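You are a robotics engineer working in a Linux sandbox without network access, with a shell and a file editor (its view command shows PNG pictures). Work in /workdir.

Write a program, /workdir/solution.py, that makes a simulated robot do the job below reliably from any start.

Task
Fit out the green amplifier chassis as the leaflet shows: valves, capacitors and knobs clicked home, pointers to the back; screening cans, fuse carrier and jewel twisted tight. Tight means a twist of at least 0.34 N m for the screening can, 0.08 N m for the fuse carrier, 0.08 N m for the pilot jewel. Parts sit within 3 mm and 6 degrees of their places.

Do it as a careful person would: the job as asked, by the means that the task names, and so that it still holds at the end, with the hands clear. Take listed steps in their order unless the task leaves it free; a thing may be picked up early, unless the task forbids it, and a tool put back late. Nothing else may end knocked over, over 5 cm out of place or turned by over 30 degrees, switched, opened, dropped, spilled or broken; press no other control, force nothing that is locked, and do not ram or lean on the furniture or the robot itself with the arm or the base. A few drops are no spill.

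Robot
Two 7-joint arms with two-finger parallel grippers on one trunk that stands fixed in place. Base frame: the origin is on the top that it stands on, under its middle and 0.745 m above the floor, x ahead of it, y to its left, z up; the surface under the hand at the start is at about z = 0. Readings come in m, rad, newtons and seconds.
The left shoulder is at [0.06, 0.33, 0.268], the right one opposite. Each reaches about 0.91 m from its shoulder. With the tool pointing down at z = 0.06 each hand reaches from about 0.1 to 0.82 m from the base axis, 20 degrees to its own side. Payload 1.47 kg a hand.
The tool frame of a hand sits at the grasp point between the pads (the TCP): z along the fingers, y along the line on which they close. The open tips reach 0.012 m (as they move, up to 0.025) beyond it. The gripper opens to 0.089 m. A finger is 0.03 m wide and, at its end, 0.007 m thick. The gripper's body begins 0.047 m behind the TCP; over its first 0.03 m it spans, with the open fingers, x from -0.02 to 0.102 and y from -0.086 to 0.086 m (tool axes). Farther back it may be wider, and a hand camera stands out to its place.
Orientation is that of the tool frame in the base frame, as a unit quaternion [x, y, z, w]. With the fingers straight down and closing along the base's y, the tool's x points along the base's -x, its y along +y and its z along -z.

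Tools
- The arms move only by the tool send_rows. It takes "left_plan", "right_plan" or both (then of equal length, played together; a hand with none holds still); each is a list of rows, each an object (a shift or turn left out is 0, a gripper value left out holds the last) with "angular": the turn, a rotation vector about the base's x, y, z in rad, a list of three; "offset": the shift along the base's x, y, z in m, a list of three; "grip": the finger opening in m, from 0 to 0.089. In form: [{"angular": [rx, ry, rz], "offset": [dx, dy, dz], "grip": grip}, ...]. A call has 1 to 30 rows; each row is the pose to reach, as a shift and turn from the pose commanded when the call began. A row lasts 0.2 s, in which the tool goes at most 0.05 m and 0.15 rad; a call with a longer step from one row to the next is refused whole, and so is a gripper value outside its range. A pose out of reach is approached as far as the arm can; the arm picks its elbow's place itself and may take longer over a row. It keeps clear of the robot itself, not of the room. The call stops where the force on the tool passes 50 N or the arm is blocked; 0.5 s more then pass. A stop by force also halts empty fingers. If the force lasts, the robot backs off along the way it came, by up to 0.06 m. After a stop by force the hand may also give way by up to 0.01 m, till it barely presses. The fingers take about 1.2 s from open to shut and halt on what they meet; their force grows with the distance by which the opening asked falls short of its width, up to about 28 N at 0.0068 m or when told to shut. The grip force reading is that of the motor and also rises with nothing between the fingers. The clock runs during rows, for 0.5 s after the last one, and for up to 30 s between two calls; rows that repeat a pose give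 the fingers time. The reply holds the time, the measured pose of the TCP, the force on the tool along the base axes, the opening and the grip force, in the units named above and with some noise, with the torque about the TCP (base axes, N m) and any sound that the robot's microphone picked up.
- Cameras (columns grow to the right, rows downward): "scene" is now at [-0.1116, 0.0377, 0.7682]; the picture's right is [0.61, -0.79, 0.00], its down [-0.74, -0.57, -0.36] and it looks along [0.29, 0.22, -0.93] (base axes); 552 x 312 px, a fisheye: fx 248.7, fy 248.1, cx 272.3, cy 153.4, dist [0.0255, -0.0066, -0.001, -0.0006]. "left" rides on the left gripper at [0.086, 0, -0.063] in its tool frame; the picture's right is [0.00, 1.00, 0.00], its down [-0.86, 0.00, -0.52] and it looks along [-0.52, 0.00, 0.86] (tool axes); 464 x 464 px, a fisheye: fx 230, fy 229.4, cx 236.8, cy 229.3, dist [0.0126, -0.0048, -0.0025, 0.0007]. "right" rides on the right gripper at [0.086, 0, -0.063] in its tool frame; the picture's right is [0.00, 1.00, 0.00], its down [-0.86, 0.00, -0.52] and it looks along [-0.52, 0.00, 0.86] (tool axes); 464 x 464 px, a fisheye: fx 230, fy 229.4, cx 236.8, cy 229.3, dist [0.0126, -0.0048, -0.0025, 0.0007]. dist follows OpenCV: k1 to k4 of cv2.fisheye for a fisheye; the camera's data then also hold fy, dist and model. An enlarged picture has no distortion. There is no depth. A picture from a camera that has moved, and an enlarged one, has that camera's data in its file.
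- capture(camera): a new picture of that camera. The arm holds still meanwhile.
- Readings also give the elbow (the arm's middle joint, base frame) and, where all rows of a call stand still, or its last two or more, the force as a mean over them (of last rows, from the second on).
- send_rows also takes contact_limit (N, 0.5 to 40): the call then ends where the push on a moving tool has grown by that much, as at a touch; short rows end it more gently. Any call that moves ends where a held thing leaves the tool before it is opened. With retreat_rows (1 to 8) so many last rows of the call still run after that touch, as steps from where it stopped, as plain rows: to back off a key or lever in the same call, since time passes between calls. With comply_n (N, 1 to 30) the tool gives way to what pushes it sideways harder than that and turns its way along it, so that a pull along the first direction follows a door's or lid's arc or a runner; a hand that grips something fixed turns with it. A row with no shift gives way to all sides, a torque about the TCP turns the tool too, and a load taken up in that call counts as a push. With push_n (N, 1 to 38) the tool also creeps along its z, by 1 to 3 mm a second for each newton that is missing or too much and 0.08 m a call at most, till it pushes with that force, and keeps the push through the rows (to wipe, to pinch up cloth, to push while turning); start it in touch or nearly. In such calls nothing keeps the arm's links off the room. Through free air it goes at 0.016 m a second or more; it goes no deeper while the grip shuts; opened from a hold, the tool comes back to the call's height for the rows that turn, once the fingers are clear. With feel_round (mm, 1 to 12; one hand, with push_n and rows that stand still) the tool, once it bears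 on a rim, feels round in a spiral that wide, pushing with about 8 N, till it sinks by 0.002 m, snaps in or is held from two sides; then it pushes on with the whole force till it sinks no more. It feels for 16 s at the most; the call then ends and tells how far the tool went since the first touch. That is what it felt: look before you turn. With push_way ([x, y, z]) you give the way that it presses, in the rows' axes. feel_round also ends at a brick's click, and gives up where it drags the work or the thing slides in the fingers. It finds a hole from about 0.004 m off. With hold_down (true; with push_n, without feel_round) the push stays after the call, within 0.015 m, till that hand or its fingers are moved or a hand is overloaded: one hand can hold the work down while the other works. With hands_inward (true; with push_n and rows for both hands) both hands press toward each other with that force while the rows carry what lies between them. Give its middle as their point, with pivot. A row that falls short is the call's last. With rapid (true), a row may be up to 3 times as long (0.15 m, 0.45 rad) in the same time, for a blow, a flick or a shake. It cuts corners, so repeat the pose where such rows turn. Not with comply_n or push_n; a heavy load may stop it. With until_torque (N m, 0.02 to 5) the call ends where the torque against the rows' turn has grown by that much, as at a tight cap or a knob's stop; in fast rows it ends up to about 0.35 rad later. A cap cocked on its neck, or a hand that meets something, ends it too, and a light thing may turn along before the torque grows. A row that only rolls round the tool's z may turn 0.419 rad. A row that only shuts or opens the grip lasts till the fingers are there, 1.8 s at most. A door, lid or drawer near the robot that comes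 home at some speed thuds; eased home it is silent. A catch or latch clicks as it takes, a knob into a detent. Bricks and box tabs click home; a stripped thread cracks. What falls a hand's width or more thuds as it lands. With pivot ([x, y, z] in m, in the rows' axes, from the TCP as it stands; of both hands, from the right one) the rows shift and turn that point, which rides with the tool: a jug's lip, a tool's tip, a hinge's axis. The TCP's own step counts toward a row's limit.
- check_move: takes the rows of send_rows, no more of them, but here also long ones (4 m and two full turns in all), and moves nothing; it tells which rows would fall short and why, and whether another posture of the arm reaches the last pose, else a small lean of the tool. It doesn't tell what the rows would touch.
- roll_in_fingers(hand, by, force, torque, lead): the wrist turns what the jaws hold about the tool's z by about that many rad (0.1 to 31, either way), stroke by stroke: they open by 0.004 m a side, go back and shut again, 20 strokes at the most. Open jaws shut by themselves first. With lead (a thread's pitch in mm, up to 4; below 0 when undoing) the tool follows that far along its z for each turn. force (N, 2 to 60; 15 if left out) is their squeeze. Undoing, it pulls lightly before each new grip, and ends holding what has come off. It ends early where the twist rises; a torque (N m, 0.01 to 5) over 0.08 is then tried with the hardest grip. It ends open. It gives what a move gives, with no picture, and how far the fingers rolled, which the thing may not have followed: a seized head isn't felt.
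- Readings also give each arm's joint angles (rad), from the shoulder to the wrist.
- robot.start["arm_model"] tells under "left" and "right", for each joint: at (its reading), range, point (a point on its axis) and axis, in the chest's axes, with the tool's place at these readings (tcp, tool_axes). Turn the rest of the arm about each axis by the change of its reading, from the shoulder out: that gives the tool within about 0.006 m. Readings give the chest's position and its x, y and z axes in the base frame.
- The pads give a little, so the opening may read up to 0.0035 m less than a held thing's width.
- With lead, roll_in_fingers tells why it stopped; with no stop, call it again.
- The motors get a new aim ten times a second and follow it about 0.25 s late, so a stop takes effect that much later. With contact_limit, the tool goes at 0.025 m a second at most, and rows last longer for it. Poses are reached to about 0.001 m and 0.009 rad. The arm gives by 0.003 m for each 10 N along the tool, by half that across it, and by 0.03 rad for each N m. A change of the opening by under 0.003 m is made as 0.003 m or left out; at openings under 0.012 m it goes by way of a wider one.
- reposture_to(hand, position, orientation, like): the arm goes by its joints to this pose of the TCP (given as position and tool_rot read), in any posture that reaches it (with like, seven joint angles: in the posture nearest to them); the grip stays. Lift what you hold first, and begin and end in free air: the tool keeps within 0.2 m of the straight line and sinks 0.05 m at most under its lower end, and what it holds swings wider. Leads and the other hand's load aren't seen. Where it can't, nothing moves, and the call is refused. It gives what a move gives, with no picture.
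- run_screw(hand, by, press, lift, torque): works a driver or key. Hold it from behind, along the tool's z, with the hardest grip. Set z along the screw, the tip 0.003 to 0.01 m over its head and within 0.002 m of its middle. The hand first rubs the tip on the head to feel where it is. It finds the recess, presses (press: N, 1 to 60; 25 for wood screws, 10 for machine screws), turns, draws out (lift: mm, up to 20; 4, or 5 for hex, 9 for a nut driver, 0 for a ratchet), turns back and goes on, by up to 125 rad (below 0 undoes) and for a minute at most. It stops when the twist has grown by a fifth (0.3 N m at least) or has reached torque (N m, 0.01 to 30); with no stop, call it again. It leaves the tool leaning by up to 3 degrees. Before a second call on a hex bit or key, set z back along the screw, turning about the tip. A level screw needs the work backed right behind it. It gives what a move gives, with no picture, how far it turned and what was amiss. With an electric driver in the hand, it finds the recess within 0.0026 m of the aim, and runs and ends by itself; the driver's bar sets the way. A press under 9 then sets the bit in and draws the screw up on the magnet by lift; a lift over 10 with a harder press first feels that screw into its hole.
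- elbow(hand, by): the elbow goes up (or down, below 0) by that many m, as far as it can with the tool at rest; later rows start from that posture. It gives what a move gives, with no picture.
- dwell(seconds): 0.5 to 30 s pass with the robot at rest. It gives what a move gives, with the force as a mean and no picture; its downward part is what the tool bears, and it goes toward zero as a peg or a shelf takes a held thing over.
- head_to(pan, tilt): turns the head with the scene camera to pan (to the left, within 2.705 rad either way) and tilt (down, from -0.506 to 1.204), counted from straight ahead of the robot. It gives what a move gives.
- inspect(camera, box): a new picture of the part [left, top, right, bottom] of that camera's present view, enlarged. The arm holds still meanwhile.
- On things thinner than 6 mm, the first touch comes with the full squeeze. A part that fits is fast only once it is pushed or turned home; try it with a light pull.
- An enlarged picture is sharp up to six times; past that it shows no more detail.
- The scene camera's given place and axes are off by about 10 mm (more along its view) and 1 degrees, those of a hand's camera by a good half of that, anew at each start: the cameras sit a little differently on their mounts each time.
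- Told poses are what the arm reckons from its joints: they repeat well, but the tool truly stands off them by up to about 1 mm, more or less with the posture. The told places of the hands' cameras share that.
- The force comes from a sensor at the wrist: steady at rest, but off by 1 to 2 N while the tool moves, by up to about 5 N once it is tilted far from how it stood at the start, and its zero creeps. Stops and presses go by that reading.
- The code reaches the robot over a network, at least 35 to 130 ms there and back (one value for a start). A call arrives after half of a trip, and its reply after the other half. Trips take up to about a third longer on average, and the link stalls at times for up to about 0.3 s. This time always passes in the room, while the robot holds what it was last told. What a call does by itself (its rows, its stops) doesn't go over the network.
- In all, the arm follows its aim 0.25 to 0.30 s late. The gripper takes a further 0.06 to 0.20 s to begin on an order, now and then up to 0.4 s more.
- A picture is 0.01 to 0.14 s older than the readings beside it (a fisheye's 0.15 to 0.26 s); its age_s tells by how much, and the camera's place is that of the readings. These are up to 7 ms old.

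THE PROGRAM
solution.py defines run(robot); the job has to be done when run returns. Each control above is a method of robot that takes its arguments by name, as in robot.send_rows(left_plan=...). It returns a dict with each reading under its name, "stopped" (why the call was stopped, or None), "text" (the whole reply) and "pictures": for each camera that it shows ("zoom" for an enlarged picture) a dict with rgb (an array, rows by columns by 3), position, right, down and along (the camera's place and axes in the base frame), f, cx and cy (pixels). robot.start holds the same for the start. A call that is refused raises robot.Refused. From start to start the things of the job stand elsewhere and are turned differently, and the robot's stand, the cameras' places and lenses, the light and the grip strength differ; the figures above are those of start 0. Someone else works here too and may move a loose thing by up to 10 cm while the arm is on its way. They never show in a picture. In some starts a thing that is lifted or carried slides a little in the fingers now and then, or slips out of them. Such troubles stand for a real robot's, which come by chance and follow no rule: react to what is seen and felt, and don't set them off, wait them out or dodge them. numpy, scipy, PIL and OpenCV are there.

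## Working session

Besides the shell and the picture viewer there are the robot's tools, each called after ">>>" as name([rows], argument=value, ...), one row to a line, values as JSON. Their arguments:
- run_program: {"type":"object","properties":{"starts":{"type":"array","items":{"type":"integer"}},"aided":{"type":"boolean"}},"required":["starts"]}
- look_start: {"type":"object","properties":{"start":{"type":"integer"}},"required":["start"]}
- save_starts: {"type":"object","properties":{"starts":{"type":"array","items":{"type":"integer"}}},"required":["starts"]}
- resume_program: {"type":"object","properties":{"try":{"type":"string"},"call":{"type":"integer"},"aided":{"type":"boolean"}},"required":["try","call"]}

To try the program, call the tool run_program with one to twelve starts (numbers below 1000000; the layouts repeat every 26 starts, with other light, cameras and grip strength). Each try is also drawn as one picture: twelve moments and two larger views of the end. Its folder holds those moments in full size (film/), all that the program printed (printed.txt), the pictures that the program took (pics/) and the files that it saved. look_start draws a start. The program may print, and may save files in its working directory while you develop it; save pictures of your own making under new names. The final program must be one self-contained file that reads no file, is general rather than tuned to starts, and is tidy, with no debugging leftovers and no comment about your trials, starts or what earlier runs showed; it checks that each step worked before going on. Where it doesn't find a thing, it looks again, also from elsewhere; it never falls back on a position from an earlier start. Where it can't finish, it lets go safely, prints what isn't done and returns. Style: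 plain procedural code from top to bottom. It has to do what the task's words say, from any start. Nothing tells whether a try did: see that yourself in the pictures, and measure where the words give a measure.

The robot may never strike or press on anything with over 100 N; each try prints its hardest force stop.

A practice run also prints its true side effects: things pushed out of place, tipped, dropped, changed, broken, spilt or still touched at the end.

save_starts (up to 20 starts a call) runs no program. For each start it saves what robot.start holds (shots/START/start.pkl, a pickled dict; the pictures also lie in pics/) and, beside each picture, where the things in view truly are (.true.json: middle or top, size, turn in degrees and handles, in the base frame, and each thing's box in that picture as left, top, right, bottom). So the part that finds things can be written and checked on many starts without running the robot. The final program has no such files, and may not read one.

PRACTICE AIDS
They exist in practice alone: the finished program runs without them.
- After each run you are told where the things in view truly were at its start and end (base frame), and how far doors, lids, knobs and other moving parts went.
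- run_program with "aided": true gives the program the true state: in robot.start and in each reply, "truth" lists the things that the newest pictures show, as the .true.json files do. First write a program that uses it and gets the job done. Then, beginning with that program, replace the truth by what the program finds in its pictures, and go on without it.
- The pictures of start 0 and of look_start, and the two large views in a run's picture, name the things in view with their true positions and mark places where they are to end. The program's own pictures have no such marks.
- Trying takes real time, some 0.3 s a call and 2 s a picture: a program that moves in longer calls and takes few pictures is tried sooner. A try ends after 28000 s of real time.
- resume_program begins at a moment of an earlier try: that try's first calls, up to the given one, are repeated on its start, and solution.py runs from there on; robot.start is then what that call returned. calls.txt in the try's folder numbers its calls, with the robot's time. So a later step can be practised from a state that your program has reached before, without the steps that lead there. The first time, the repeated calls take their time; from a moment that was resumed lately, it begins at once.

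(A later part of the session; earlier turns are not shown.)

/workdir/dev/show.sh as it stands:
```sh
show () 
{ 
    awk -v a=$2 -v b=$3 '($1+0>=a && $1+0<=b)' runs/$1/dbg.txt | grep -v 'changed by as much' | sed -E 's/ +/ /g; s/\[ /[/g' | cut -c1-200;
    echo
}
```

>>> run_program(starts=[12,16,19], aided=true)

```text
start 12: the program ran to its end; ended at 6733 s after 4980 calls; force stops 0; side effects: none; picture: runs/034_start12/film.png
truly, at the start (base frame, m): brown-footed valve middle [0.791, 0.3, 0.016], turned 112.0 degrees; black-footed valve middle [0.537, 0.579, 0.024], turned 93.0 degrees; black-footed valve middle [0.448, 0.418, 0.028], turned 115.0 degrees; small glass valve middle [0.66, 0.361, 0.049], turned -135.0 degrees; screening can middle [0.38, 0.017, 0.026], turned 174.0 degrees; small glass valve middle [0.61, 0.411, 0.049], turned -135.0 degrees; screening can middle [0.145, 0.009, 0.027], turned -131.0 degrees; small glass valve middle [0.561, 0.46, 0.049], turned -135.0 degrees; screening can middle [0.085, 0.169, 0.015], turned 117.0 degrees; tall can capacitor middle [0.742, 0.446, 0.029], turned -139.0 degrees; tall can capacitor middle [0.683, 0.54, 0.047], turned -135.0 degrees; pointer knob middle [0.296, 0.124, 0.023], turned 35.0 degrees; pointer knob middle [0.338, 0.094, 0.023], turned 113.0 degrees; pointer knob middle [0.256, 0.089, 0.023], turned -107.0 degrees; pointer knob middle [0.269, 0.328, 0.011], turned -85.0 degrees; fuse carrier middle [0.173, 0.192, 0.024], turned 148.0 degrees
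truly, at the end (base frame, m): brown-footed valve middle [0.539, 0.345, 0.109], turned -121.0 degrees; black-footed valve middle [0.462, 0.267, 0.109], turned -168.0 degrees; black-footed valve middle [0.5, 0.306, 0.109], turned 119.0 degrees; screening can middle [0.391, 0.195, 0.099], turned 131.0 degrees; screening can middle [0.359, 0.162, 0.099], turned 87.0 degrees; screening can middle [0.423, 0.227, 0.101], turned -79.0 degrees; tall can capacitor middle [0.479, 0.199, 0.098], turned -81.0 degrees; tall can capacitor middle [0.519, 0.239, 0.098], turned 54.0 degrees; pointer knob middle [0.358, 0.234, 0.076], turned -135.0 degrees; pointer knob middle [0.323, 0.2, 0.076], turned -157.0 degrees; pointer knob middle [0.425, 0.303, 0.076], turned -134.0 degrees; pointer knob middle [0.391, 0.269, 0.076], turned -134.0 degrees; fuse carrier middle [0.502, 0.385, 0.081], turned 108.0 degrees; pilot jewel middle [0.463, 0.345, 0.078], turned -63.0 degrees
Not done: a knob, a screening can

start 16: the program ran to its end; ended at 7356 s after 5406 calls; force stops 1, the hardest at 50 N; side effects: lv power2 on the floor; picture: runs/034_start16/film.png
truly, at the start (base frame, m): brown-footed valve middle [0.762, 0.289, 0.016], turned 111.0 degrees; black-footed valve middle [0.455, 0.63, 0.016], turned 84.0 degrees; black-footed valve middle [0.579, 0.582, 0.027], turned 11.0 degrees; small glass valve middle [0.66, 0.361, 0.049], turned -135.0 degrees; screening can middle [0.554, 0.153, 0.015], turned -132.0 degrees; small glass valve middle [0.61, 0.411, 0.049], turned -135.0 degrees; screening can middle [0.291, 0.125, 0.027], turned 79.0 degrees; small glass valve middle [0.561, 0.46, 0.049], turned -135.0 degrees; screening can middle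 [0.141, 0.022, 0.027], turned 37.0 degrees; tall can capacitor middle [0.805, 0.402, 0.025], turned -82.0 degrees; tall can capacitor middle [0.731, 0.536, 0.029], turned -162.0 degrees; pointer knob middle [0.273, -0.004, 0.023], turned -137.0 degrees; pointer knob middle [0.303, 0.059, 0.023], turned -161.0 degrees; pointer knob middle [0.266, -0.064, 0.023], turned -167.0 degrees; pointer knob middle [0.18, 0.255, 0.009], turned 80.0 degrees; fuse carrier middle [0.283, 0.247, 0.024], turned -49.0 degrees
truly, at the end (base frame, m): brown-footed valve middle [0.533, 0.346, 0.109], turned -147.0 degrees; black-footed valve middle [0.45, 0.273, 0.109], turned -98.0 degrees; black-footed valve middle [-0.035, 0.727, -0.729], turned -65.0 degrees; small glass valve middle [0.408, 0.236, 0.098], turned 130.0 degrees; screening can middle [0.408, 0.236, 0.101], turned -16.0 degrees; small glass valve middle [0.374, 0.206, 0.098], turned -94.0 degrees; screening can middle [0.339, 0.175, 0.099], turned 153.0 degrees; small glass valve middle [0.339, 0.175, 0.098], turned 101.0 degrees; screening can middle [0.374, 0.206, 0.099], turned -71.0 degrees; tall can capacitor middle [0.504, 0.241, 0.098], turned -93.0 degrees; tall can capacitor middle [0.462, 0.204, 0.098], turned -130.0 degrees; pointer knob middle [0.38, 0.279, 0.076], turned -138.0 degrees; pointer knob middle [0.308, 0.216, 0.076], turned -139.0 degrees; pointer knob middle [0.344, 0.248, 0.076], turned -138.0 degrees; pointer knob middle [0.416, 0.311, 0.076], turned -139.0 degrees; fuse carrier middle [0.499, 0.388, 0.081], turned 113.0 degrees
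The footed valve slipped out of the fingers.
The can slipped out of the fingers.
The can slipped out of the fingers.
The can slipped out of the fingers.
Not done: a screening can, a black-footed valve

start 19: the program ran to its end; ended at 7573 s after 5439 calls; force stops 0; side effects: none; picture: runs/034_start19/film.png
truly, at the start (base frame, m): brown-footed valve middle [0.736, 0.335, 0.016], turned -42.0 degrees; black-footed valve middle [0.658, 0.459, 0.06], turned -135.0 degrees; black-footed valve middle [0.457, 0.521, 0.022], turned 88.0 degrees; small glass valve middle [0.66, 0.361, 0.049], turned -135.0 degrees; screening can middle [0.425, -0.058, 0.015], turned 128.0 degrees; small glass valve middle [0.61, 0.411, 0.049], turned -135.0 degrees; screening can middle [0.185, -0.148, 0.015], turned 82.0 degrees; small glass valve middle [0.561, 0.46, 0.049], turned -135.0 degrees; screening can middle [0.273, 0.125, 0.027], turned -52.0 degrees; tall can capacitor middle [0.734, 0.464, 0.03], turned -131.0 degrees; tall can capacitor middle [0.894, 0.398, 0.018], turned 141.0 degrees; pointer knob middle [0.271, 0.062, 0.023], turned -20.0 degrees; pointer knob middle [0.175, 0.014, 0.023], turned 23.0 degrees; pointer knob middle [0.267, -0.073, 0.023], turned -155.0 degrees; pointer knob middle [0.242, 0.247, 0.023], turned -15.0 degrees; fuse carrier middle [0.164, 0.245, 0.012], turned 157.0 degrees
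truly, at the end (base frame, m): brown-footed valve middle [0.538, 0.346, 0.109], turned -167.0 degrees; black-footed valve middle [0.461, 0.267, 0.109], turned 151.0 degrees; black-footed valve middle [0.5, 0.306, 0.109], turned -40.0 degrees; small glass valve middle [0.359, 0.161, 0.098], turned -75.0 degrees; screening can middle [0.359, 0.161, 0.099], turned 47.0 degrees; small glass valve middle [0.423, 0.227, 0.098], turned 58.0 degrees; screening can middle [0.391, 0.194, 0.099], turned -102.0 degrees; small glass valve middle [0.391, 0.194, 0.098], turned -89.0 degrees; screening can middle [0.423, 0.227, 0.101], turned 37.0 degrees; tall can capacitor middle [0.518, 0.239, 0.098], turned 81.0 degrees; tall can capacitor middle [0.479, 0.199, 0.098], turned -95.0 degrees; pointer knob middle [0.391, 0.268, 0.076], turned -134.0 degrees; pointer knob middle [0.424, 0.303, 0.076], turned -134.0 degrees; pointer knob middle [0.323, 0.199, 0.076], turned -153.0 degrees; pointer knob middle [0.357, 0.234, 0.076], turned -134.0 degrees; fuse carrier middle [0.501, 0.386, 0.081], turned -39.0 degrees
Not done: a knob, a screening can
```

```bash
cd /workdir; . dev/show.sh; for s in 12 16 19; do echo "== $s"; grep -E 'STEP|DROP' runs/034_start$s/dbg.txt | sed -E 's/ +/ /g' | cut -c1-90; done
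```

```text
== 12
 205 238.9 STEP knob (128, -62) ref 0 cpu 101
 217 259.5 DROP TEST knob
 222 265.2 DROPPED err [ 0.5 1.3 -1.5] tilt 0/0
 972 1327.0 STEP knob (128, -62) ref 18 cpu 268
1771 2456.7 STEP knob (80, -62) ref 33 cpu 438
1796 2494.3 STEP knob (32, -62) ref 33 cpu 441
1816 2526.0 STEP knob (-16, -62) ref 33 cpu 443
1837 2557.8 STEP jewel (-73, -62) ref 33 cpu 444
1850 2578.6 DROP TEST jewel
1855 2583.8 DROPPED 
1925 2769.6 STEP fuse (-129, -62) ref 33 cpu 452
1936 2788.4 DROP TEST fuse
1941 2794.3 DROPPED err [ 1.8 -0.7 -4.4] tilt 0/0
2010 2948.7 STEP capacitor (-36, 52) ref 34 cpu 459
2021 2966.4 DROP TEST capacitor
2026 2971.8 DROPPED err [-0.2 -0.9 -1. ] tilt 0/0
2095 3063.6 STEP capacitor (19, 52) ref 34 cpu 467
2136 3131.1 STEP small valve (39, -8) ref 34 cpu 471
2149 3150.9 DROP TEST small valve
2154 3156.5 DROPPED err [ 37.4 -17.3 25. ] tilt 0/90
2224 3255.7 STEP small valve (85, -8) ref 35 cpu 481
2245 3287.6 STEP small valve (131, -8) ref 35 cpu 482
2267 3320.4 STEP can (39, -8) ref 35 cpu 483
2284 3347.8 DROP TEST can
2289 3353.2 DROPPED err [ 0.4 -0.3 -3.3] tilt 0/0
3427 4804.3 STEP can (39, -8) ref 41 cpu 596
4644 6323.7 STEP can (85, -8) ref 41 cpu 712
4699 6400.4 STEP can (131, -8) ref 41 cpu 715
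4758 6489.6 STEP footed valve (-16, -8) ref 43 cpu 719
4779 6524.1 DROP TEST footed valve
4784 6529.6 DROPPED err [ -1.7 -0.3 -11. ] tilt 0/2
4843 6617.8 STEP footed valve (-71, -8) ref 43 cpu 732
4885 6690.4 STEP footed valve (-126, -8) ref 72 cpu 733
== 16
 212 268.6 STEP knob (128, -62) ref 0 cpu 102
 243 316.7 DROP TEST knob
 248 322.2 DROPPED err [-0.3 0.7 -1.5] tilt 0/0
 309 416.5 STEP knob (80, -62) ref 0 cpu 113
 329 448.9 STEP knob (32, -62) ref 0 cpu 115
 350 482.5 STEP knob (-16, -62) ref 0 cpu 116
 427 610.9 STEP jewel (-73, -62) ref 0 cpu 129
 440 631.4 DROP TEST jewel
 445 638.3 DROPPED 
 516 828.0 STEP fuse (-129, -62) ref 0 cpu 138
 528 847.2 DROP TEST fuse
 533 853.3 DROPPED err [ 50.8 -137. 63.6] tilt 0/180
 617 1026.2 STEP capacitor (-36, 52) ref 1 cpu 150
 628 1044.2 DROP TEST capacitor
 633 1050.2 DROPPED err [ 0.7 0.5 -1. ] tilt 0/0
 695 1140.1 STEP capacitor (19, 52) ref 1 cpu 155
 718 1180.4 STEP small valve (39, -8) ref 2 cpu 156
 731 1202.5 DROP TEST small valve
 736 1208.6 DROPPED err [ 1.3 1.1 -8. ] tilt 0/2
 810 1318.2 STEP small valve (85, -8) ref 2 cpu 170
 831 1351.8 STEP small valve (131, -8) ref 2 cpu 171
 852 1384.6 STEP can (39, -8) ref 2 cpu 172
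 874 1422.7 DROP TEST can
 879 1428.4 DROPPED err [ 0.3 0.1 -3.3] tilt 0/0
1911 2805.9 STEP can (39, -8) ref 4 cpu 272
3091 4353.2 STEP can (85, -8) ref 9 cpu 381
3150 4448.0 STEP can (131, -8) ref 9 cpu 385
3498 4939.1 STEP footed valve (-16, -8) ref 105 cpu 456
3509 4960.3 DROP TEST footed valve
3514 4966.0 DROPPED err [ 21.6 -61.7 31.1] tilt 0/91
3680 5199.6 STEP footed valve (-71, -8) ref 105 cpu 478
4352 6156.1 STEP footed valve (-71, -8) ref 197 cpu 684
5120 7315.8 STEP footed valve (-126, -8) ref 265 cpu 894
== 19
 221 276.9 STEP knob (128, -62) ref 0 cpu 103
 232 296.9 DROP TEST knob
 237 303.2 DROPPED err [ 0.6 0.3 -1.4] tilt 0/0
1045 1499.5 STEP knob (128, -62) ref 26 cpu 263
1854 2722.4 STEP knob (80, -62) ref 49 cpu 433
1880 2764.3 STEP knob (32, -62) ref 49 cpu 436
1918 2821.6 STEP knob (-16, -62) ref 49 cpu 438
1939 2854.6 STEP jewel (-73, -62) ref 49 cpu 439
1952 2874.4 DROP TEST jewel
1957 2880.5 DROPPED 
2028 3063.4 STEP fuse (-129, -62) ref 49 cpu 447
2040 3086.5 DROP TEST fuse
2045 3092.1 DROPPED err [ 2.8 -1.4 -4.3] tilt 0/0
2114 3238.7 STEP capacitor (-36, 52) ref 49 cpu 454
2127 3259.6 DROP TEST capacitor
2132 3265.7 DROPPED err [-0.5 -8.4 -7.9] tilt 0/16
2405 3630.9 STEP capacitor (19, 52) ref 50 cpu 485
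2645 3918.9 STEP small valve (39, -8) ref 53 cpu 557
2658 3941.4 DROP TEST small valve
2663 3946.9 DROPPED err [-42.3 -4.2 25.2] tilt 0/90
2731 4044.8 STEP small valve (85, -8) ref 53 cpu 568
2758 4086.8 STEP small valve (131, -8) ref 53 cpu 569
2779 4122.4 STEP can (39, -8) ref 53 cpu 570
2792 4144.2 DROP TEST can
2797 4149.8 DROPPED err [-0.3 -0.2 -3. ] tilt 0/0
3950 5646.4 STEP can (39, -8) ref 53 cpu 688
5140 7187.2 STEP can (85, -8) ref 53 cpu 803
5195 7267.9 STEP can (131, -8) ref 53 cpu 806
5233 7329.9 STEP footed valve (-16, -8) ref 53 cpu 807
5244 7348.3 DROP TEST footed valve
5249 7354.4 DROPPED err [ -1.6 -1.2 -10.7] tilt 0/2
5308 7442.9 STEP footed valve (-71, -8) ref 53 cpu 816
5338 7491.8 STEP footed valve (-126, -8) ref 53 cpu 820
```

```bash
cd /workdir; . dev/show.sh; show 034_start12 217 330 | cut -c1-170 | head -40; show 034_start12 2284 2400 | cut -c1-170 | head -40
```

```text
 217 259.5 DROP TEST knob
 222 265.2 DROPPED err [0.5 1.3 -1.5] tilt 0/0
 222 265.2 INSERT FAILED
 238 276.1 CHASSIS 4 22 (array([-0.1 , -0.12, -0.03]), np.float64(0.07196047210985239))
 241 279.4 examine 0 knob [129. -62. 76.] sc 2878 col 2.49 sh 0.99 err [-0.8 0.3 -0.6] tilt 0/0
 244 282.9 examine 1 knob [129. -62. 77.] sc 5797 col 1.99 sh 0.99 err [-0.9 0.4 -0.3] tilt 0/0
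 244 282.9 not there: knob [128. -62. 79.]
 254 291.2 examine 0 knob [128. -62. 77.] sc 2788 col 1.95 sh 0.99 err [-0.4 0.5 0.2] tilt 0/0
 257 294.6 examine 1 knob [128. -62. 77.] sc 5696 col 1.78 sh 0.99 err [-0.4 0.5 -0. ] tilt 0/0
 257 294.6 not there: knob [133. -70. 72.]
 257 294.6 fit plan [256. -30. 22.] cost 0.3 lean 0
 262 302.3 before knob [256. -30. 22.] sc 3224 col 2.74 sh 0.97 err [-0.1 0.2 -0.5] tilt 0/0 shift [-0.3 0.1 -0. ]
 264 307.3 gripped 13.1 of 12.8 [0.3, -0.5, 0.0] off [-0.23 -0.17 -0.64]
 270 318.4 in hand knob WAS was 0.86 slid 0.92 [-1.8 0.1 1. ] r0 swung 0.91 [0.2 0.1 -0.4] r2 err [0.4 -0.2 0.3] tilt 0/0
 272 322.4 press 6 at [127.8 -61.3 86.4] [0.2, -0.5, 6.0] 
 273 324.6 press 14 at [127.5 -61.3 86.2] [-0.7, -0.5, 13.6] 
 274 325.4 HEARD send_rows heard: snap
 275 325.4 in hand knob WAS was 0.83 slid 0.88 [-1.1 0.1 0.1] r0 swung 0.87 [-0.6 0.2 -0.2] r-1 err [0.4 0. 1.1] tilt 0/0
 275 325.4 attempt 2 [-2.2 0. 0. ]
 277 327.6 INSERT FAILED
 281 333.1 put down [0.41 0.34 -0.74] [0.0, 0.1, 0.6]
 300 349.3 CHASSIS 4 22 (array([-0.01, -0.02, 0.06]), np.float64(0.0007830759043878994))
 303 352.0 examine 0 knob [-181. -270. 10.] sc 3232 col 3.00 sh 1.00 err [0.4 0.3 -0.5] tilt 0/0
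 306 359.4 examine 1 knob [-181. -270. 10.] sc 7023 col 2.99 sh 0.99 err [0.5 0.2 -0.5] tilt 0/0
 306 359.4 fit plan [-181. -270. 10.] cost 0.4 lean 8
 310 367.4 before knob [-180. -270. 10.] sc 3321 col 2.93 sh 0.96 err [0.2 -0.1 -0.5] tilt 0/0 shift [-0.3 -0.4 0. ]
 312 372.2 gripped 12.8 of 12.8 [0.2, -0.1, 0.0] off [0.63 0.47 -0.53]
 318 378.6 in hand knob SLID was 0.79 slid 0.94 [-1.4 0.3 -0. ] r0 swung 0.92 [-0.9 0.4 -0.4] r-2 err [-1. 0.6 -0. ] tilt 0/0
 320 382.5 press 6 at [127.4 -61.3 85.8] [1.2, 0.1, 3.9] 
 321 384.7 press 14 at [127.3 -61.2 85.9] [-0.1, 0.1, 14.2] 
 323 385.4 in hand knob SLID was 0.74 slid 0.93 [-1.8 0.3 0.2] r0 swung 0.90 [-0.8 0.4 -0.5] r-1 err [-0.6 0.2 1. ] tilt 0/1
 323 385.4 attempt 2 [-4. 0.3 0.5]
 325 389.1 press 6 at [127.4 -63.5 85.6] [0.7, 0.1, 6.4] 
 326 391.2 press 14 at [127.4 -63.4 85.6] [0.1, -0.2, 14.0] 
 328 392.0 in hand knob SLID was 0.73 slid 0.93 [-2. 0.3 0.3] r0 swung 0.89 [-0.7 0.4 -0.5] r-0 err [-1.1 0.9 1.2] tilt 1/1
 328 392.0 attempt 3 [0.2 0.3 -0. ]
 330 395.7 press 6 at [127.3 -59.3 85.5] [-1.4, -0.9, 7.3] 

2284 3347.8 DROP TEST can
2289 3353.2 DROPPED err [0.4 -0.3 -3.3] tilt 0/0
2289 3353.2 INSERT FAILED
2301 3364.9 CHASSIS 4 12 (array([-0.11, -0.03, -0. ]), np.float64(0.1237343146765825))
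2301 3364.9 not there: can [39. -8. 77.]
2308 3369.1 rest plan can [219. 109. 27.] cost 2.3 -> [320. 70. 27.] [-0.4 0.9 0. ]
2312 3379.7 before can [219. 109. 27.] sc 7064 col 2.12 sh 0.97 err [-0.2 0.2 0.5] tilt 90/89 shift [0.2 0.2 -0. ]
2314 3384.8 gripped 28.0 of 29.1 [-0.4, 0.5, -0.5] off [-0.66 -0.1 -0.2 ]
2319 3392.1 put down [-0.03 -0.44 -0.1 ] [0.0, 0.8, 0.1]
2325 3399.2 examine 0 can [318. 71. 27.] sc 4814 col 1.83 sh 0.64 err [1.4 1.6 0.6] tilt 90/90 vote 0.0
2328 3404.2 examine 1 can [320. 70. 27.] sc 11291 col 1.81 sh 0.88 err [-0.4 0.4 0.6] tilt 90/90 vote 3.1
2328 3404.2 fit plan [320. 70. 27.] cost 0.9 lean 60
2332 3413.8 before can [320. 70. 27.] sc 5876 col 1.95 sh 0.83 err [-0.3 0.9 0.5] tilt 90/90 shift [0.1 0.5 -0.1]
2334 3418.8 gripped 28.0 of 29.2 [-0.1, 0.5, -0.4] off [-0.01 -0.18 0.21]
2343 3431.1 in hand can WAS was 0.94 slid 0.95 [-0.4 0.4 0.6] r0 swung 0.94 [0.3 0.5 -0.4] r1 err [0.2 -0.4 -0.2] tilt 0/0
2345 3435.0 press 6 at [38.7 -8.1 135.9] [-0.9, 0.7, 6.9] 
2347 3435.8 in hand can WAS was 0.87 slid 0.89 [-0.4 0.4 0.5] r0 swung 0.90 [0.7 0.5 -0.9] r2 err [0.6 -0.2 -0.2] tilt 1/1
2347 3435.8 attempt 2 [-1.1 -0. 1.9]
2349 3439.3 press 6 at [40.3 -5.7 135.6] [-0.4, 0.9, 4.3] 
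2351 3440.1 in hand can WAS was 0.86 slid 0.89 [-0.9 0.2 0.9] r0 swung 0.89 [1. 0.4 -1.7] r3 err [0.9 -0.2 -0.3] tilt 0/0
2351 3440.1 attempt 3 [1. 0.4 -1.7]
2353 3443.7 press 6 at [38.2 -8.1 135.5] [-0.2, 0.5, 4.6] 
2355 3444.5 in hand can SWUNG was 0.81 slid 0.89 [-1.5 -0. 0.8] r0 swung 0.90 [1.4 0.3 -2.9] r4 err [0.9 0.3 -0.2] tilt 1/0
2355 3444.5 attempt 4 [2.4 0.3 -4.9]
2357 3448.0 press 6 at [36.4 -11.1 135.7] [0.3, 0.1, 5.3] 
2359 3448.8 in hand can SWUNG was 0.82 slid 0.95 [-1.3 -0.1 0.3] r1 swung 0.95 [1.4 0.3 -3.5] r5 err [0.7 -0.2 -0.1] tilt 1/1
2359 3448.8 attempt 5 [1.4 0.3 -3.5]
2361 3452.4 press 6 at [36.9 -10.3 135.7] [-1.3, 1.0, 5.6] 
2363 3453.2 in hand can SWUNG was 0.83 slid 0.93 [-1.7 -0. 0.4] r1 swung 0.94 [0.9 0.3 -3.2] r5 err [0.4 -0.4 0. ] tilt 1/1
2363 3453.2 attempt 6 [-1.7 -0. 0.4]
2365 3456.8 press 6 at [39.6 -7.2 136.1] [-1.5, 0.9, 6.9] 
2367 3457.5 in hand can SLID was 0.81 slid 0.90 [-2.1 -0.1 0.2] r0 swung 0.84 [-0.1 0.1 -0.6] r0 err [-0.9 -0.1 1.5] tilt 4/2
2367 3457.5 attempt 7 [-3. -0.1 2.2]
2369 3461.1 press 6 at [40.3 -6.1 136. ] [0.1, 0.8, 4.4] 
2371 3461.9 in hand can SLID was 0.74 slid 0.90 [-2. -0.1 -0.1] r0 swung 0.83 [-0.3 0.1 -0.8] r0 err [-0.1 -0.3 0.6] tilt 3/1
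2372 3463.1 INSERT FAILED
2379 3473.3 put down [-0.19 -0.42 -0.75] [0.1, 0.8, 0.4]
2394 3490.6 CHASSIS 4 12 (array([-0.27, -0.15, -0.01]), np.float64(0.12174744595255751))
2398 3495.1 examine 0 can [277. 72. 27.] sc 4120 col 1.55 sh 0.61 err [2.3 1.7 0.6] tilt 90/90 vote 0.0
```

```bash
cd /workdir; . dev/show.sh; show 034_start19 2127 2645 | grep -v -E 'press (6|14)|in hand|attempt|gripped|put down' | cut -c1-150 | head -70
```

```text
2127 3259.6 DROP TEST capacitor
2132 3265.7 DROPPED err [-0.5 -8.4 -7.9] tilt 0/16
2132 3265.7 INSERT FAILED
2148 3277.4 CHASSIS 4 21 (array([-0.51, 0.2 , 0.09]), np.float64(0.138242128681893))
2151 3280.4 examine 0 capacitor [-31. 48. 79.] sc -4803 col -1.81 sh 0.44 err [-7.3 -8.3 -26.7] tilt 90/16 vote 0.0
2154 3284.8 examine 1 capacitor [-29. 45. 79.] sc -7281 col -1.46 sh 0.46 err [-10.4 -8.2 -26.7] tilt 90/16 vote 0.6
2154 3284.8 not there: capacitor [-36. 52. 79.]
2164 3294.8 examine 0 knob [-74. 185. 10.] sc 612 col 0.50 sh 0.83 err [217.5 -127.1 -66. ] tilt 101/0
2167 3298.6 examine 1 knob [-73. 186. 8.] sc 1306 col 0.43 sh 0.87 err [217.6 -128. -67.7] tilt 105/0
2170 3305.8 examine 2 knob [-68. 187. 8.] sc 1982 col 0.43 sh 0.85 err [214.3 -132.1 -67.8] tilt 106/0
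2174 3311.5 examine 3 knob [-69. 190. 14.] sc 2709 col 0.50 sh 0.82 err [217.8 -133.7 -61.5] tilt 110/0
2174 3311.5 credit 0.20 SUSPECT
2178 3316.9 examine 0 knob [-33. 187. 9.] sc 876 col 0.42 sh 0.79 err [190.9 -157.5 -66.2] tilt 108/0
2181 3320.5 examine 1 knob [-33. 188. 10.] sc 1256 col 0.49 sh 0.70 err [190.8 -158.5 -66. ] tilt 111/0
2184 3325.2 examine 2 knob [-47. 190. 10.] sc 1593 col 0.50 sh 0.70 err [199.7 -153. -65.4] tilt 180/0
2188 3330.3 examine 3 knob [-48. 192. 7.] sc 2037 col 0.46 sh 0.81 err [201.7 -153.3 -68.7] tilt 176/0
2188 3330.3 not there: knob [-34. 191. 10.]
2191 3334.7 examine 0 knob [-179. 179. 10.] sc 568 col 0.48 sh 0.81 err [283.3 -50.2 -66. ] tilt 103/0
2194 3338.3 examine 1 knob [-179. 180. 9.] sc 1152 col 0.45 sh 0.75 err [283.9 -50.8 -67.1] tilt 112/0
2197 3342.5 examine 2 knob [-185. 179. 9.] sc 1576 col 0.46 sh 0.70 err [287.3 -46.4 -67. ] tilt 108/0
2201 3348.3 examine 3 knob [-181. 179. 9.] sc 2148 col 0.46 sh 0.73 err [285. -49.1 -67.2] tilt 109/0
2201 3348.3 not there: knob [-190. 178. 10.]
2201 3348.3 rest plan capacitor [-348. 52. 29.] cost 1.7 -> [340. 70. 29.] [-0.4 0.9 0. ]
2206 3356.0 before capacitor [-348. 53. 29.] sc 8052 col 2.34 sh 0.93 err [0.7 -1.2 -0.8] tilt 90/90 shift [0.8 -1. -0.1]
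2219 3375.8 examine 0 capacitor [340. 69. 29.] sc 7968 col 2.13 sh 1.00 err [-0.1 -0.2 0.3] tilt 90/90 vote 0.0
2222 3380.3 examine 1 capacitor [340. 69. 29.] sc 14746 col 1.86 sh 1.00 err [0.2 -0. 0.3] tilt 90/90 vote 3.2
2222 3380.3 fit plan [340. 69. 29.] cost 0.3 lean 60
2226 3386.2 before capacitor [340. 70. 29.] sc 5668 col 1.21 sh 0.99 err [0.1 -0.5 0.4] tilt 90/90 shift [-0. -0.5 0.1]
2235 3402.4 INSERT FAILED
2260 3429.9 CHASSIS 4 19 (array([0.15, -0.39, 0.02]), np.float64(-0.04379974711412718))
2263 3433.7 examine 0 capacitor [339. 70. 47.] sc 4524 col 1.47 sh 0.96 err [1. 0.9 0. ] tilt 0/0 vote 0.9
2266 3438.3 examine 1 capacitor [340. 71. 47.] sc 9776 col 1.10 sh 0.98 err [0.8 -0. 0. ] tilt 0/0 vote 4.3
2266 3438.3 fit plan [340. 71. 47.] cost -0.9 lean 0
2270 3444.0 before capacitor [340. 70. 47.] sc 6857 col 1.90 sh 0.97 err [0.2 0.6 0. ] tilt 0/0 shift [-0.5 0.6 0. ]
2280 3459.4 INSERT FAILED
2304 3485.5 CHASSIS 4 19 (array([0.13, -0.38, 0.01]), np.float64(0.0031465060715111007))
2307 3489.0 examine 0 capacitor [280. 73. 47.] sc 1981 col 0.96 sh 0.59 err [3.4 0.7 0. ] tilt 0/0 vote 0.3
2310 3495.4 examine 1 capacitor [282. 72. 47.] sc 7447 col 0.83 sh 0.86 err [1.3 -0.1 0. ] tilt 0/0 vote 4.1
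2313 3500.3 examine 2 capacitor [282. 72. 47.] sc 13754 col 1.01 sh 0.91 err [1.1 0.2 0. ] tilt 0/0 vote 7.5
2313 3500.3 fit plan [282. 72. 47.] cost -0.9 lean 0
2317 3505.7 before capacitor [282. 71. 47.] sc 6530 col 1.74 sh 0.97 err [0.1 0.2 0. ] tilt 0/0 shift [-1. 0. 0.]
2351 3553.3 INSERT FAILED
2376 3580.5 CHASSIS 4 16 (array([0.06, -0.16, 0.07]), np.float64(-0.06651756879812085))
2379 3584.6 examine 0 capacitor [275. 69. 47.] sc 1933 col 0.89 sh 0.59 err [1.5 3.8 0. ] tilt 0/0 vote 0.1
2382 3591.8 examine 1 capacitor [278. 71. 47.] sc 7114 col 0.74 sh 0.86 err [0.9 0.5 0. ] tilt 0/0 vote 4.1
2385 3596.9 examine 2 capacitor [279. 70. 47.] sc 14787 col 0.97 sh 1.00 err [0.1 0.4 0. ] tilt 0/0 vote 7.4
2385 3596.9 fit plan [279. 70. 47.] cost -0.9 lean 0
2389 3603.0 before capacitor [278. 70. 47.] sc 7259 col 2.09 sh 0.97 err [0.4 0.3 0. ] tilt 0/0 shift [0.4 -0.1 0. ]
2403 3628.4 press 26 at [-35.9 51.8 63.2] [-8.0, 2.5, 24.7] heard: snap
2405 3630.9 STEP capacitor (19, 52) ref 50 cpu 485
2498 3669.4 survey 68 tiles; leaflet True
2501 3704.4 examine 0 capacitor [-65. 5. 94.] sc 7069 col 1.50 sh 0.94 err [0.7 0.7 -0.5] tilt 93/92 vote 0.0
2504 3708.3 examine 1 capacitor [-65. 5. 96.] sc 10868 col 1.39 sh 0.92 err [0.4 0.7 1.3] tilt 88/92 vote 4.2
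2507 3712.0 examine 0 knob [-275. 31. 37.] sc -2089 col -3.00 sh 0.25 err [242.9 123. -38.4] tilt 180/0
2510 3716.7 examine 1 knob [-276. 30. 37.] sc -4134 col -2.99 sh 0.28 err [243.2 123.6 -38.4] tilt 180/0
2510 3716.7 not there: knob [-278. 25. 38.]
2513 3721.2 examine 0 knob [-267. 342. 10.] sc 1371 col 1.84 sh 0.49 err [461.5 -100.8 -65.4] tilt 100/0
2516 3724.8 examine 1 knob [-266. 344. 3.] sc 2301 col 1.74 sh 0.49 err [462.6 -102.6 -72.2] tilt 116/0
2516 3724.8 not there: knob [-269. 339. 10.]
2520 3729.5 examine 0 knob [-333. -39. 22.] sc -1085 col -2.22 sh 0.55 err [233.9 215.6 -54. ] tilt 94/0
2523 3733.8 examine 1 knob [-333. -40. 22.] sc -3620 col -2.64 sh 0.39 err [233.6 216. -54. ] tilt 93/0
2523 3733.8 not there: knob [-334. -39. 22.]
2526 3737.9 examine 0 knob [-340. -143. 25.] sc 1090 col 0.09 sh 0.84 err [163.9 289. -50.4] tilt 93/0
2529 3741.6 examine 1 knob [-341. -143. 23.] sc 136 col -0.83 sh 0.66 err [164.4 289.5 -53.1] tilt 94/0
2529 3741.6 not there: knob [-334. -148. 22.]
2532 3745.4 examine 0 knob [-331. -143. 26.] sc 1034 col 0.05 sh 0.82 err [157.7 282.2 -50.1] tilt 95/0
2535 3749.2 examine 1 knob [-321. -143. 23.] sc 71 col -0.81 sh 0.64 err [151.1 275.6 -52.5] tilt 96/0
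2535 3749.2 not there: knob [-320. -142. 23.]
2539 3756.4 examine 0 knob [140. 199. 10.] sc 559 col 0.45 sh 0.74 err [180. -185.8 -66.2] tilt 110/0
2542 3760.2 examine 1 knob [131. 196. 13.] sc 1298 col 0.46 sh 0.60 err [183.6 -177.4 -62.3] tilt 174/0
```

```bash
cd /workdir; . dev/show.sh; grep -n -E 'SLIPPED|passed its limit|HEARD|CHASSIS' runs/034_start16/dbg.txt | sed -E 's/ +/ /g; s/np.float64//' | cut -d: -f2- | cut -c1-120 | awk '{ if ($3!="CHASSIS" || $0 !~ /array\(\[ ?-?0\.[0-9]+ ?, -?0\./) print }' | head -30; show 034_start16 3150 3700 | grep -v -E 'press (6|14)|in hand|attempt|put down' | cut -c1-150 | head -70
```

```text
 549 867.1 CHASSIS 4 24 (array([-1.06, 0.4 , -0.02]), (0.502932735711147))
1307 1992.8 CHASSIS 4 12 (array([-0. , 0.02, 0.36]), (-0.009242391284957335))
3105 4367.4 CHASSIS 4 11 (array([-0. , 0.01, 0.09]), (0.004343974828600386))
3562 5028.6 SLIPPED at [ -54. -107. 164.]
3563 5030.2 HEARD reposture_to heard: thud
3581 5053.3 SLIPPED at [ 46. -8. 200.]
3655 5157.5 CHASSIS 4 12 (array([-5.1 , 3.5 , 0.04]), (-1.879245330458529))
3961 5605.5 STOP send_rows stopped in row 4 (left hand): the force on the tool passed its limit at 50 N (the readings ar
3965 5613.6 SLIPPED at [-180. -249. 98.]
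4367 6178.6 CHASSIS 4 8 (array([-5.13, 2.19, 0.07]), (-1.717538684907893))
5110 7308.5 SLIPPED at [ 39. -6. 200.]
3150 4448.0 STEP can (131, -8) ref 9 cpu 385
3242 4488.7 survey 68 tiles; leaflet True
3245 4519.1 examine 0 can [-260. 59. 41.] sc 4334 col 1.19 sh 0.88 err [3.2 -1.9 -0.4] tilt 90/90 vote 0.0
3248 4523.6 examine 1 can [-260. 56. 41.] sc 10182 col 1.60 sh 0.87 err [1.1 0.7 -0.5] tilt 90/90 vote 1.8
3251 4528.4 examine 0 can [-264. 398. 14.] sc 1883 col 0.67 sh 0.64 err [248.1 -236.4 -27.4] tilt 90/90 vote 0.0
3254 4532.4 examine 1 can [-262. 400. 12.] sc 4088 col 0.69 sh 0.69 err [247.9 -239.3 -30. ] tilt 90/90 vote 0.0
3254 4532.4 not there: can [-266. 396. 14.]
3257 4536.2 examine 0 can [-212. 201. 14.] sc 2707 col 0.75 sh 0.76 err [71.2 -135.9 -27.4] tilt 90/90 vote 0.0
3260 4539.8 examine 1 can [-212. 200. 22.] sc 6144 col 0.87 sh 0.76 err [70.4 -134. -19.9] tilt 88/90 vote 1.6
3263 4543.7 examine 2 can [-213. 201. 15.] sc 8162 col 1.01 sh 0.73 err [72.1 -134.7 -26.6] tilt 84/90 vote 0.1
3266 4547.3 examine 3 can [-211. 201. 13.] sc 10137 col 1.04 sh 0.69 err [70.3 -135.4 -28.5] tilt 80/90 vote 0.8
3266 4547.3 not there: can [-199. 211. 15.]
3269 4551.3 examine 0 can [-15. 203. 14.] sc 1822 col 0.47 sh 0.75 err [188.6 -108.8 -86.4] tilt 90/0 vote 0.0
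3272 4555.2 examine 1 can [-16. 204. 15.] sc 3404 col 0.48 sh 0.73 err [189.8 -108.7 -86.3] tilt 80/0 vote 0.0
3275 4559.9 examine 2 can [-16. 203. 15.] sc 5065 col 0.47 sh 0.72 err [189.7 -108.6 -85.9] tilt 80/0 vote 0.3
3278 4565.8 examine 3 can [-16. 204. 13.] sc 6101 col 0.45 sh 0.70 err [189.8 -109.3 -87.8] tilt 97/0 vote 0.5
3278 4565.8 not there: can [-16. 205. 15.]
3281 4570.7 examine 0 can [-215. 232. 14.] sc 1026 col 0.12 sh 0.66 err [95.4 -155.1 -27.4] tilt 90/90 vote 0.0
3281 4570.7 not there: can [-224. 234. 14.]
3284 4575.6 examine 0 can [-348. -428. 14.] sc 1283 col 0.48 sh 0.51 err [-282.5 402.2 -27.4] tilt 90/90 vote 0.0
3288 4581.9 examine 1 can [-344. -428. 18.] sc 2024 col 0.41 sh 0.47 err [-285.2 399.9 -24. ] tilt 96/90 vote 0.2
3288 4581.9 not there: can [-351. -441. 15.]
3291 4587.3 examine 0 can [-392. -437. 17.] sc 1072 col 0.46 sh 0.46 err [-257.8 440. -24.5] tilt 87/90 vote 0.0
3294 4591.8 examine 1 can [-386. -423. 18.] sc 1756 col 0.46 sh 0.41 err [-251.9 426.6 -24.1] tilt 88/90 vote 1.3
3294 4591.8 not there: can [-387. -414. 15.]
3298 4598.8 examine 0 can [-509. -496. 16.] sc 591 col 0.50 sh 0.33 err [-218. 565.4 -25.7] tilt 84/90 vote 0.0
3301 4603.5 examine 1 can [-510. -497. 18.] sc -131 col 0.48 sh 0.20 err [-217.7 566.1 -23.7] tilt 103/90 vote 0.9
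3301 4603.5 not there: can [-498. -508. 15.]
3305 4608.9 examine 0 can [-495. -428. 18.] sc 1549 col 0.47 sh 0.57 err [-179.3 507.5 -24. ] tilt 90/90 vote 0.0
3309 4614.4 examine 1 can [-497. -427. 14.] sc 1473 col 0.44 sh 0.41 err [-177.1 508.4 -28.3] tilt 98/90 vote 0.5
3309 4614.4 not there: can [-497. -441. 15.]
3312 4618.9 examine 0 can [-319. -506. 14.] sc 147 col 0.50 sh 0.22 err [-357.9 436.6 -27.4] tilt 90/90 vote 0.0
3315 4623.1 examine 1 can [-319. -483. 17.] sc 1332 col 0.47 sh 0.35 err [-342.2 420.1 -24.6] tilt 97/90 vote 1.0
3315 4623.1 not there: can [-328. -515. 15.]
3319 4630.2 examine 0 can [184. 268. 14.] sc 1118 col 0.48 sh 0.48 err [127.4 -264.4 -84.4] tilt 90/0 vote 0.0
3322 4634.3 examine 1 can [184. 269. 11.] sc 2140 col 0.47 sh 0.47 err [128.2 -264.8 -87.6] tilt 93/0 vote 0.0
3322 4634.3 not there: can [187. 267. 14.]
3326 4641.1 examine 0 can [-282. -425. 19.] sc 1614 col 0.47 sh 0.57 err [-326.1 353. -22.8] tilt 95/90 vote 0.0
3329 4645.8 examine 1 can [-283. -427. 14.] sc 1842 col 0.41 sh 0.46 err [-326.9 355.3 -27.8] tilt 79/90 vote 1.1
3329 4645.8 not there: can [-302. -416. 15.]
3333 4654.3 examine 0 can [446. -399. 14.] sc 838 col 0.50 sh 0.39 err [-532. 16.8 -84.4] tilt 90/0 vote 0.0
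3336 4661.8 examine 1 can [429. -400. 6.] sc 1258 col 0.40 sh 0.40 err [-520.9 29. -92.7] tilt 87/0 vote 0.4
3336 4661.8 not there: can [457. -418. 15.]
3339 4665.9 examine 0 can [361. -398. 14.] sc 802 col 0.50 sh 0.38 err [-472.2 76.7 -84.4] tilt 90/0 vote 0.0
3343 4671.1 examine 1 can [341. -399. 5.] sc 1420 col 0.41 sh 0.41 err [-458. 91.5 -93.5] tilt 88/0 vote 0.0
3343 4671.1 not there: can [361. -417. 15.]
3347 4676.6 examine 0 can [-210. 277. 14.] sc 1055 col 0.51 sh 0.81 err [123.8 -190.2 -27.4] tilt 90/90 vote 0.0
3350 4679.9 examine 1 can [-210. 279. 10.] sc 1799 col 0.49 sh 0.52 err [125.6 -191.7 -32. ] tilt 94/90 vote 0.0
3350 4679.9 not there: can [-235. 286. 14.]
3355 4686.3 examine 0 can [184. 236. 14.] sc 343 col 0.08 sh 0.48 err [104. -241.2 -84.4] tilt 90/0 vote 0.0
3358 4689.8 examine 1 can [184. 250. 11.] sc 2915 col 0.40 sh 0.60 err [114.5 -251.1 -87.6] tilt 90/0 vote 0.0
3358 4689.8 not there: can [173. 219. 14.]
3362 4698.0 examine 0 can [-241. -424. 18.] sc 1746 col 0.47 sh 0.61 err [-354.8 323.1 -24.2] tilt 92/90 vote 0.0
3365 4702.1 examine 1 can [-243. -427. 20.] sc 2291 col 0.42 sh 0.50 err [-355.5 326.6 -22. ] tilt 79/90 vote 0.4
3365 4702.1 not there: can [-251. -415. 15.]
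3368 4706.2 examine 0 can [-53. -426. 17.] sc 1781 col 0.47 sh 0.62 err [-233.3 358.8 -83.5] tilt 90/0 vote 0.0
3372 4713.0 examine 1 can [-54. -448. 21.] sc 2684 col 0.44 sh 0.52 err [-249. 375. -79.8] tilt 103/0 vote 0.0
3372 4713.0 not there: can [-41. -418. 15.]
3376 4719.4 examine 0 can [101. -399. 14.] sc 765 col 0.45 sh 0.41 err [-290.4 262.5 -84.4] tilt 90/0 vote 0.0
3379 4723.3 examine 1 can [122. -398. 14.] sc 1118 col 0.46 sh 0.37 err [-304.5 247.6 -85.3] tilt 98/0 vote 0.3
3379 4723.3 not there: can [107. -416. 15.]
3383 4730.7 examine 0 can [152. 222. 14.] sc -4081 col -1.70 sh 0.26 err [117. -209.3 -84.4] tilt 90/0 vote 0.0
3383 4730.7 not there: can [157. 219. 14.]
3385 4738.6 SWING left dq 1.30 err 2.88 [0.2 -0. -0. ] 
3388 4747.4 travel failed 0 3 [1.78 -0.01 -0.23 2.14 -0.22 0.94 1.02] [2.57 0.28 -0.48 2.18 -0.41 0.53 1.44]
3402 4779.3 travel failed 1 4 [0.66 -0.62 1.31 2.2 0.92 0.74 0.44] [2.57 0.28 -0.48 2.18 -0.41 0.53 1.44]
3406 4788.2 travel failed 2 2 [2.95 0.39 -0.83 2.16 -0.17 0.52 1.23] [2.57 0.28 -0.48 2.18 -0.41 0.53 1.44]
3408 4793.3 travel failed 0 3 [0.29 -0.51 1.71 1.68 0.63 1.14 0.63] [-0.03 -0.69 1.67 1.66 0.63 1.34 0.54]
3408 4793.3 travel failed 1 1 [0.29 -0.51 1.71 1.68 0.63 1.14 0.63] [-0.03 -0.69 1.67 1.66 0.63 1.34 0.54]
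3408 4793.3 travel failed 2 1 [0.29 -0.51 1.71 1.68 0.63 1.14 0.63] [-0.03 -0.69 1.67 1.66 0.63 1.34 0.54]
```

```bash
cd /workdir; . dev/show.sh; show 034_start16 3406 3700 | grep -v -E 'press (6|14)|in hand|attempt|put down|examine . (can|knob)|not there: (can|knob)' | cut -c1-150 | head -60; echo ...; show 034_start16 3930 3990 | cut -c1-150 | head -20
```

```text
3406 4788.2 travel failed 2 2 [2.95 0.39 -0.83 2.16 -0.17 0.52 1.23] [2.57 0.28 -0.48 2.18 -0.41 0.53 1.44]
3408 4793.3 travel failed 0 3 [0.29 -0.51 1.71 1.68 0.63 1.14 0.63] [-0.03 -0.69 1.67 1.66 0.63 1.34 0.54]
3408 4793.3 travel failed 1 1 [0.29 -0.51 1.71 1.68 0.63 1.14 0.63] [-0.03 -0.69 1.67 1.66 0.63 1.34 0.54]
3408 4793.3 travel failed 2 1 [0.29 -0.51 1.71 1.68 0.63 1.14 0.63] [-0.03 -0.69 1.67 1.66 0.63 1.34 0.54]
3414 4805.8 travel failed 0 2 [3. 0.16 -0.77 2.11 0.01 0.59 1.4 ] [2.45 0.32 -0.38 2.07 -0.27 0.55 1.83]
3415 4807.0 travel failed 1 1 [3. 0.16 -0.77 2.11 0.01 0.59 1.4 ] [2.45 0.32 -0.38 2.07 -0.27 0.55 1.83]
3416 4808.3 travel failed 2 1 [3. 0.16 -0.77 2.11 0.01 0.59 1.4 ] [2.45 0.32 -0.38 2.07 -0.27 0.55 1.83]
3417 4809.8 travel failed 0 2 [3. 0.16 -0.77 2.11 0.01 0.59 1.4 ] [0.03 -0.42 2.04 2.29 0.31 0.38 0.86]
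3418 4810.8 travel failed 1 2 [3. 0.16 -0.77 2.11 0.01 0.59 1.4 ] [0.03 -0.42 2.04 2.29 0.31 0.38 0.86]
3419 4811.8 travel failed 2 2 [3. 0.16 -0.77 2.11 0.01 0.59 1.4 ] [0.03 -0.42 2.04 2.29 0.31 0.38 0.86]
3420 4813.2 travel failed 0 2 [3. 0.16 -0.77 2.11 0.01 0.59 1.4 ] [0.17 -0.58 1.84 2.27 0.92 0.51 0.35]
3421 4814.7 travel failed 1 2 [3. 0.16 -0.77 2.11 0.01 0.59 1.4 ] [0.17 -0.58 1.84 2.27 0.92 0.51 0.35]
3422 4816.1 travel failed 2 2 [3. 0.16 -0.77 2.11 0.01 0.59 1.4 ] [0.17 -0.58 1.84 2.27 0.92 0.51 0.35]
3430 4828.3 travel failed 0 2 [3. 0.4 -0.88 2.21 0.01 0.49 1.07] [2.74 0.32 -0.69 2.21 -0.12 0.38 1.18]
3431 4829.4 travel failed 1 1 [3. 0.4 -0.89 2.21 0.01 0.49 1.07] [2.74 0.32 -0.69 2.21 -0.12 0.38 1.18]
3432 4830.6 travel failed 2 1 [3. 0.4 -0.89 2.21 0.01 0.49 1.07] [2.74 0.32 -0.69 2.21 -0.12 0.38 1.18]
3442 4842.2 travel failed 0 no way [2.78 0.48 -0.74 1.98 0.1 0.57 1.57] [-0.73 0.67 -0.29 1.41 0.27 0.98 -0.54]
3459 4873.7 fit plan [-260. 56. 41.] cost 1.4 lean 60
3464 4880.5 before can [-259. 58. 41.] sc 5130 col 1.63 sh 0.78 err [2.6 -1.5 -0.5] tilt 90/90 shift [1.5 -2.2 0. ]
3466 4885.8 gripped 28.5 of 29.0 [1.1, -0.9, 0.3] off [-0.02 -0.09 0.29]
3485 4920.1 gripped for the twist 29.1 of 29.6 [2.1, -0.4, 0.3] [0.53 -0.32 -0.02 2.62 -0. 0.84 -0.88]
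3487 4923.5 twist 0 load 0.00 turned -1.74 tq 0.12 [131.7 -8.3 143.5] 157.0
3492 4933.4 gripped for the twist 28.8 of 29.6 [0.9, -1.2, 0.4] [0.32 -0.33 0.19 2.62 0.08 0.85 -1.12]
3493 4934.7 STOP send_rows stopped in row 4 (left hand): the torque grew by the amount asked; the commanded pose is now the measured one
3494 4934.7 stroke turned -0.21 157.0
3496 4936.3 twist 1 load 0.00 turned -0.69 tq 0.27 [130.5 -7.8 147.5] TIGHT 157.0
3498 4939.1 STEP footed valve (-16, -8) ref 105 cpu 456
3498 4939.1 fit plan [-324. -146. 28.] cost 0.4 lean 45
3502 4945.6 before footed valve [-326. -147. 28.] sc 6486 col 2.16 sh 0.99 err [-0.1 3.4 1.2] tilt 92/91 shift [0.8 1.9 0.2]
3504 4951.0 gripped 30.7 of 30.0 [1.6, -1.3, 0.3] off [-0.25 0.19 0.63]
3509 4960.3 DROP TEST footed valve
3514 4966.0 DROPPED err [21.6 -61.7 31.1] tilt 0/91
3514 4966.0 INSERT FAILED
3526 4978.4 CHASSIS 4 12 (array([-0.14, 0.18, 0.05]), np.float64(-0.007411854632120574))
3529 4981.9 examine 0 footed valve [-16. -8. 118.] sc -4467 col -2.09 sh 0.26 err [21.6 -61.7 40.2] tilt 0/91
3532 4985.9 examine 1 footed valve [-15. -12. 121.] sc -7439 col -1.95 sh 0.51 err [17.9 -59.7 42.8] tilt 4/91
3532 4985.9 not there: footed valve [-16. -8. 78.]
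3542 4995.3 examine 0 footed valve [-45. -67. 82.] sc 10189 col 2.70 sh 0.98 err [-0.2 0.4 4.3] tilt 89/91
3545 4999.2 examine 1 footed valve [-45. -67. 78.] sc 18293 col 2.64 sh 0.97 err [0.1 -0.1 0.2] tilt 91/91
3552 5010.0 rest plan footed valve [-45. -67. 78.] cost 2.1 -> [300. 50. 28.] [0.9 0.4 0. ]
3557 5018.3 before footed valve [-45. -66. 78.] sc 10139 col 2.65 sh 0.98 err [0.9 -0.2 0.2] tilt 91/91 shift [0.8 -0.1 0. ]
3559 5023.6 gripped 30.4 of 30.2 [1.3, -1.1, 0.3] off [-0.84 -0.05 0.15]
3561 5026.0 STOP send_rows stopped in row 4 (left hand): the held thing left the tool; the commanded pose is now the measured one
3562 5028.6 SLIPPED at [-54. -107. 164.]
3562 5028.6 not there: footed valve [-44. -67. 28.]
3563 5030.2 HEARD reposture_to heard: thud
3572 5036.5 credit 0.62 
3572 5036.5 rest plan can [39. -8. 102.] cost -0.9 -> [340. 70. 47.] [-0. -0. 1.]
3576 5042.5 before can [41. -9. 102.] sc 2545 col 0.80 sh 0.92 err [-1.4 -0.7 0.7] tilt 0/0 shift [-1.6 -0.3 -0. ]
3578 5047.8 gripped 28.5 of 29.2 [0.2, 1.5, 0.4] off [-0.51 0.04 -0.08]
3580 5050.7 STOP send_rows stopped in row 5 (left hand): the held thing left the tool; the commanded pose is now the measured one
3581 5053.3 SLIPPED at [46. -8. 200.]
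3591 5060.6 fit plan [-271. -267. 16.] cost 0.3 lean 60
3595 5068.6 before footed valve [-272. -265. 16.] sc 7241 col 2.49 sh 0.99 err [2.7 0.3 0.2] tilt 92/91 shift [2.5 -0.3 0.1]
3597 5073.8 gripped 30.4 of 30.1 [1.1, -0.6, 0.4] off [0.07 0.15 0.4 ]
3634 5129.0 INSERT FAILED
3655 5157.5 CHASSIS 4 12 (array([-5.1 , 3.5 , 0.04]), np.float64(-1.879245330458529))
3658 5160.7 examine 0 footed valve [337. 88. 31.] sc 10269 col 2.86 sh 0.98 err [1.7 0.4 4.4] tilt 89/91
3661 5165.5 examine 1 footed valve [337. 88. 28.] sc 17820 col 2.66 sh 0.98 err [1.5 0.2 1.2] tilt 91/91
3661 5165.5 fit plan [337. 88. 28.] cost 0.2 lean 52
...
3932 5556.0 examine 1 can [42. -420. 24.] sc -337 col -0.07 sh 0.45 err [-285.6 296.7 -76.6] tilt 88/0 vote 1.0
3932 5556.0 not there: can [30. -412. 15.]
3932 5556.0 not there: can [-11. 231. 14.]
3932 5556.0 not there: can [-195. 230. 14.]
3936 5563.9 examine 0 can [-250. 294. 14.] sc -5734 col -2.63 sh 0.45 err [417.5 -18.6 -86.4] tilt 90/0 vote 0.0
3939 5568.3 examine 1 can [-249. 292. 16.] sc -8403 col -2.11 sh 0.48 err [415.7 -17.5 -84.8] tilt 84/0 vote 0.4
3939 5568.3 not there: can [-251. 294. 14.]
3943 5575.8 examine 0 can [135. -427. 18.] sc 1560 col 0.43 sh 0.57 err [-292.4 301.2 -81. ] tilt 95/0 vote 0.0
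3946 5580.3 examine 1 can [133. -427. 21.] sc 1973 col 0.38 sh 0.47 err [-291.5 303.2 -78. ] tilt 103/0 vote 0.9
3946 5580.3 not there: can [125. -407. 14.]
3949 5584.1 examine 0 can [-328. -431. 17.] sc 1421 col 0.46 sh 0.54 err [-25.9 559.9 -83.6] tilt 90/0 vote 0.0
3952 5588.9 examine 1 can [-324. -432. 20.] sc 1820 col 0.40 sh 0.46 err [-29. 558. -81.1] tilt 83/0 vote 0.1
3952 5588.9 not there: can [-319. -431. 14.]
3952 5588.9 rest plan can [39. -8. 102.] cost -0.4 -> [-180. -250. 35.] [-0. -0. 1.]
3957 5597.6 before can [41. -9. 102.] sc 3809 col 0.76 sh 0.95 err [-2.4 0.2 1.1] tilt 1/0 shift [-2.4 -0.6 0.1]
3959 5602.9 gripped 28.8 of 29.2 [1.2, -1.6, 0.2] off [-0.06 -0.33 0.06]
3961 5605.5 STOP send_rows stopped in row 4 (left hand): the force on the tool passed its limit at 50 N (the readings are from after the stop); the co
3962 5606.8 STOP send_rows stopped in row 3 (left hand): the held thing left the tool; the commanded pose is now the measured one
3965 5613.6 SLIPPED at [-180. -249. 98.]
3968 5617.4 examine 0 can [-171. -247. 35.] sc -928 col 0.00 sh 0.11 err [-7. 315.5 -66.2] tilt 0/0 vote 0.9
```

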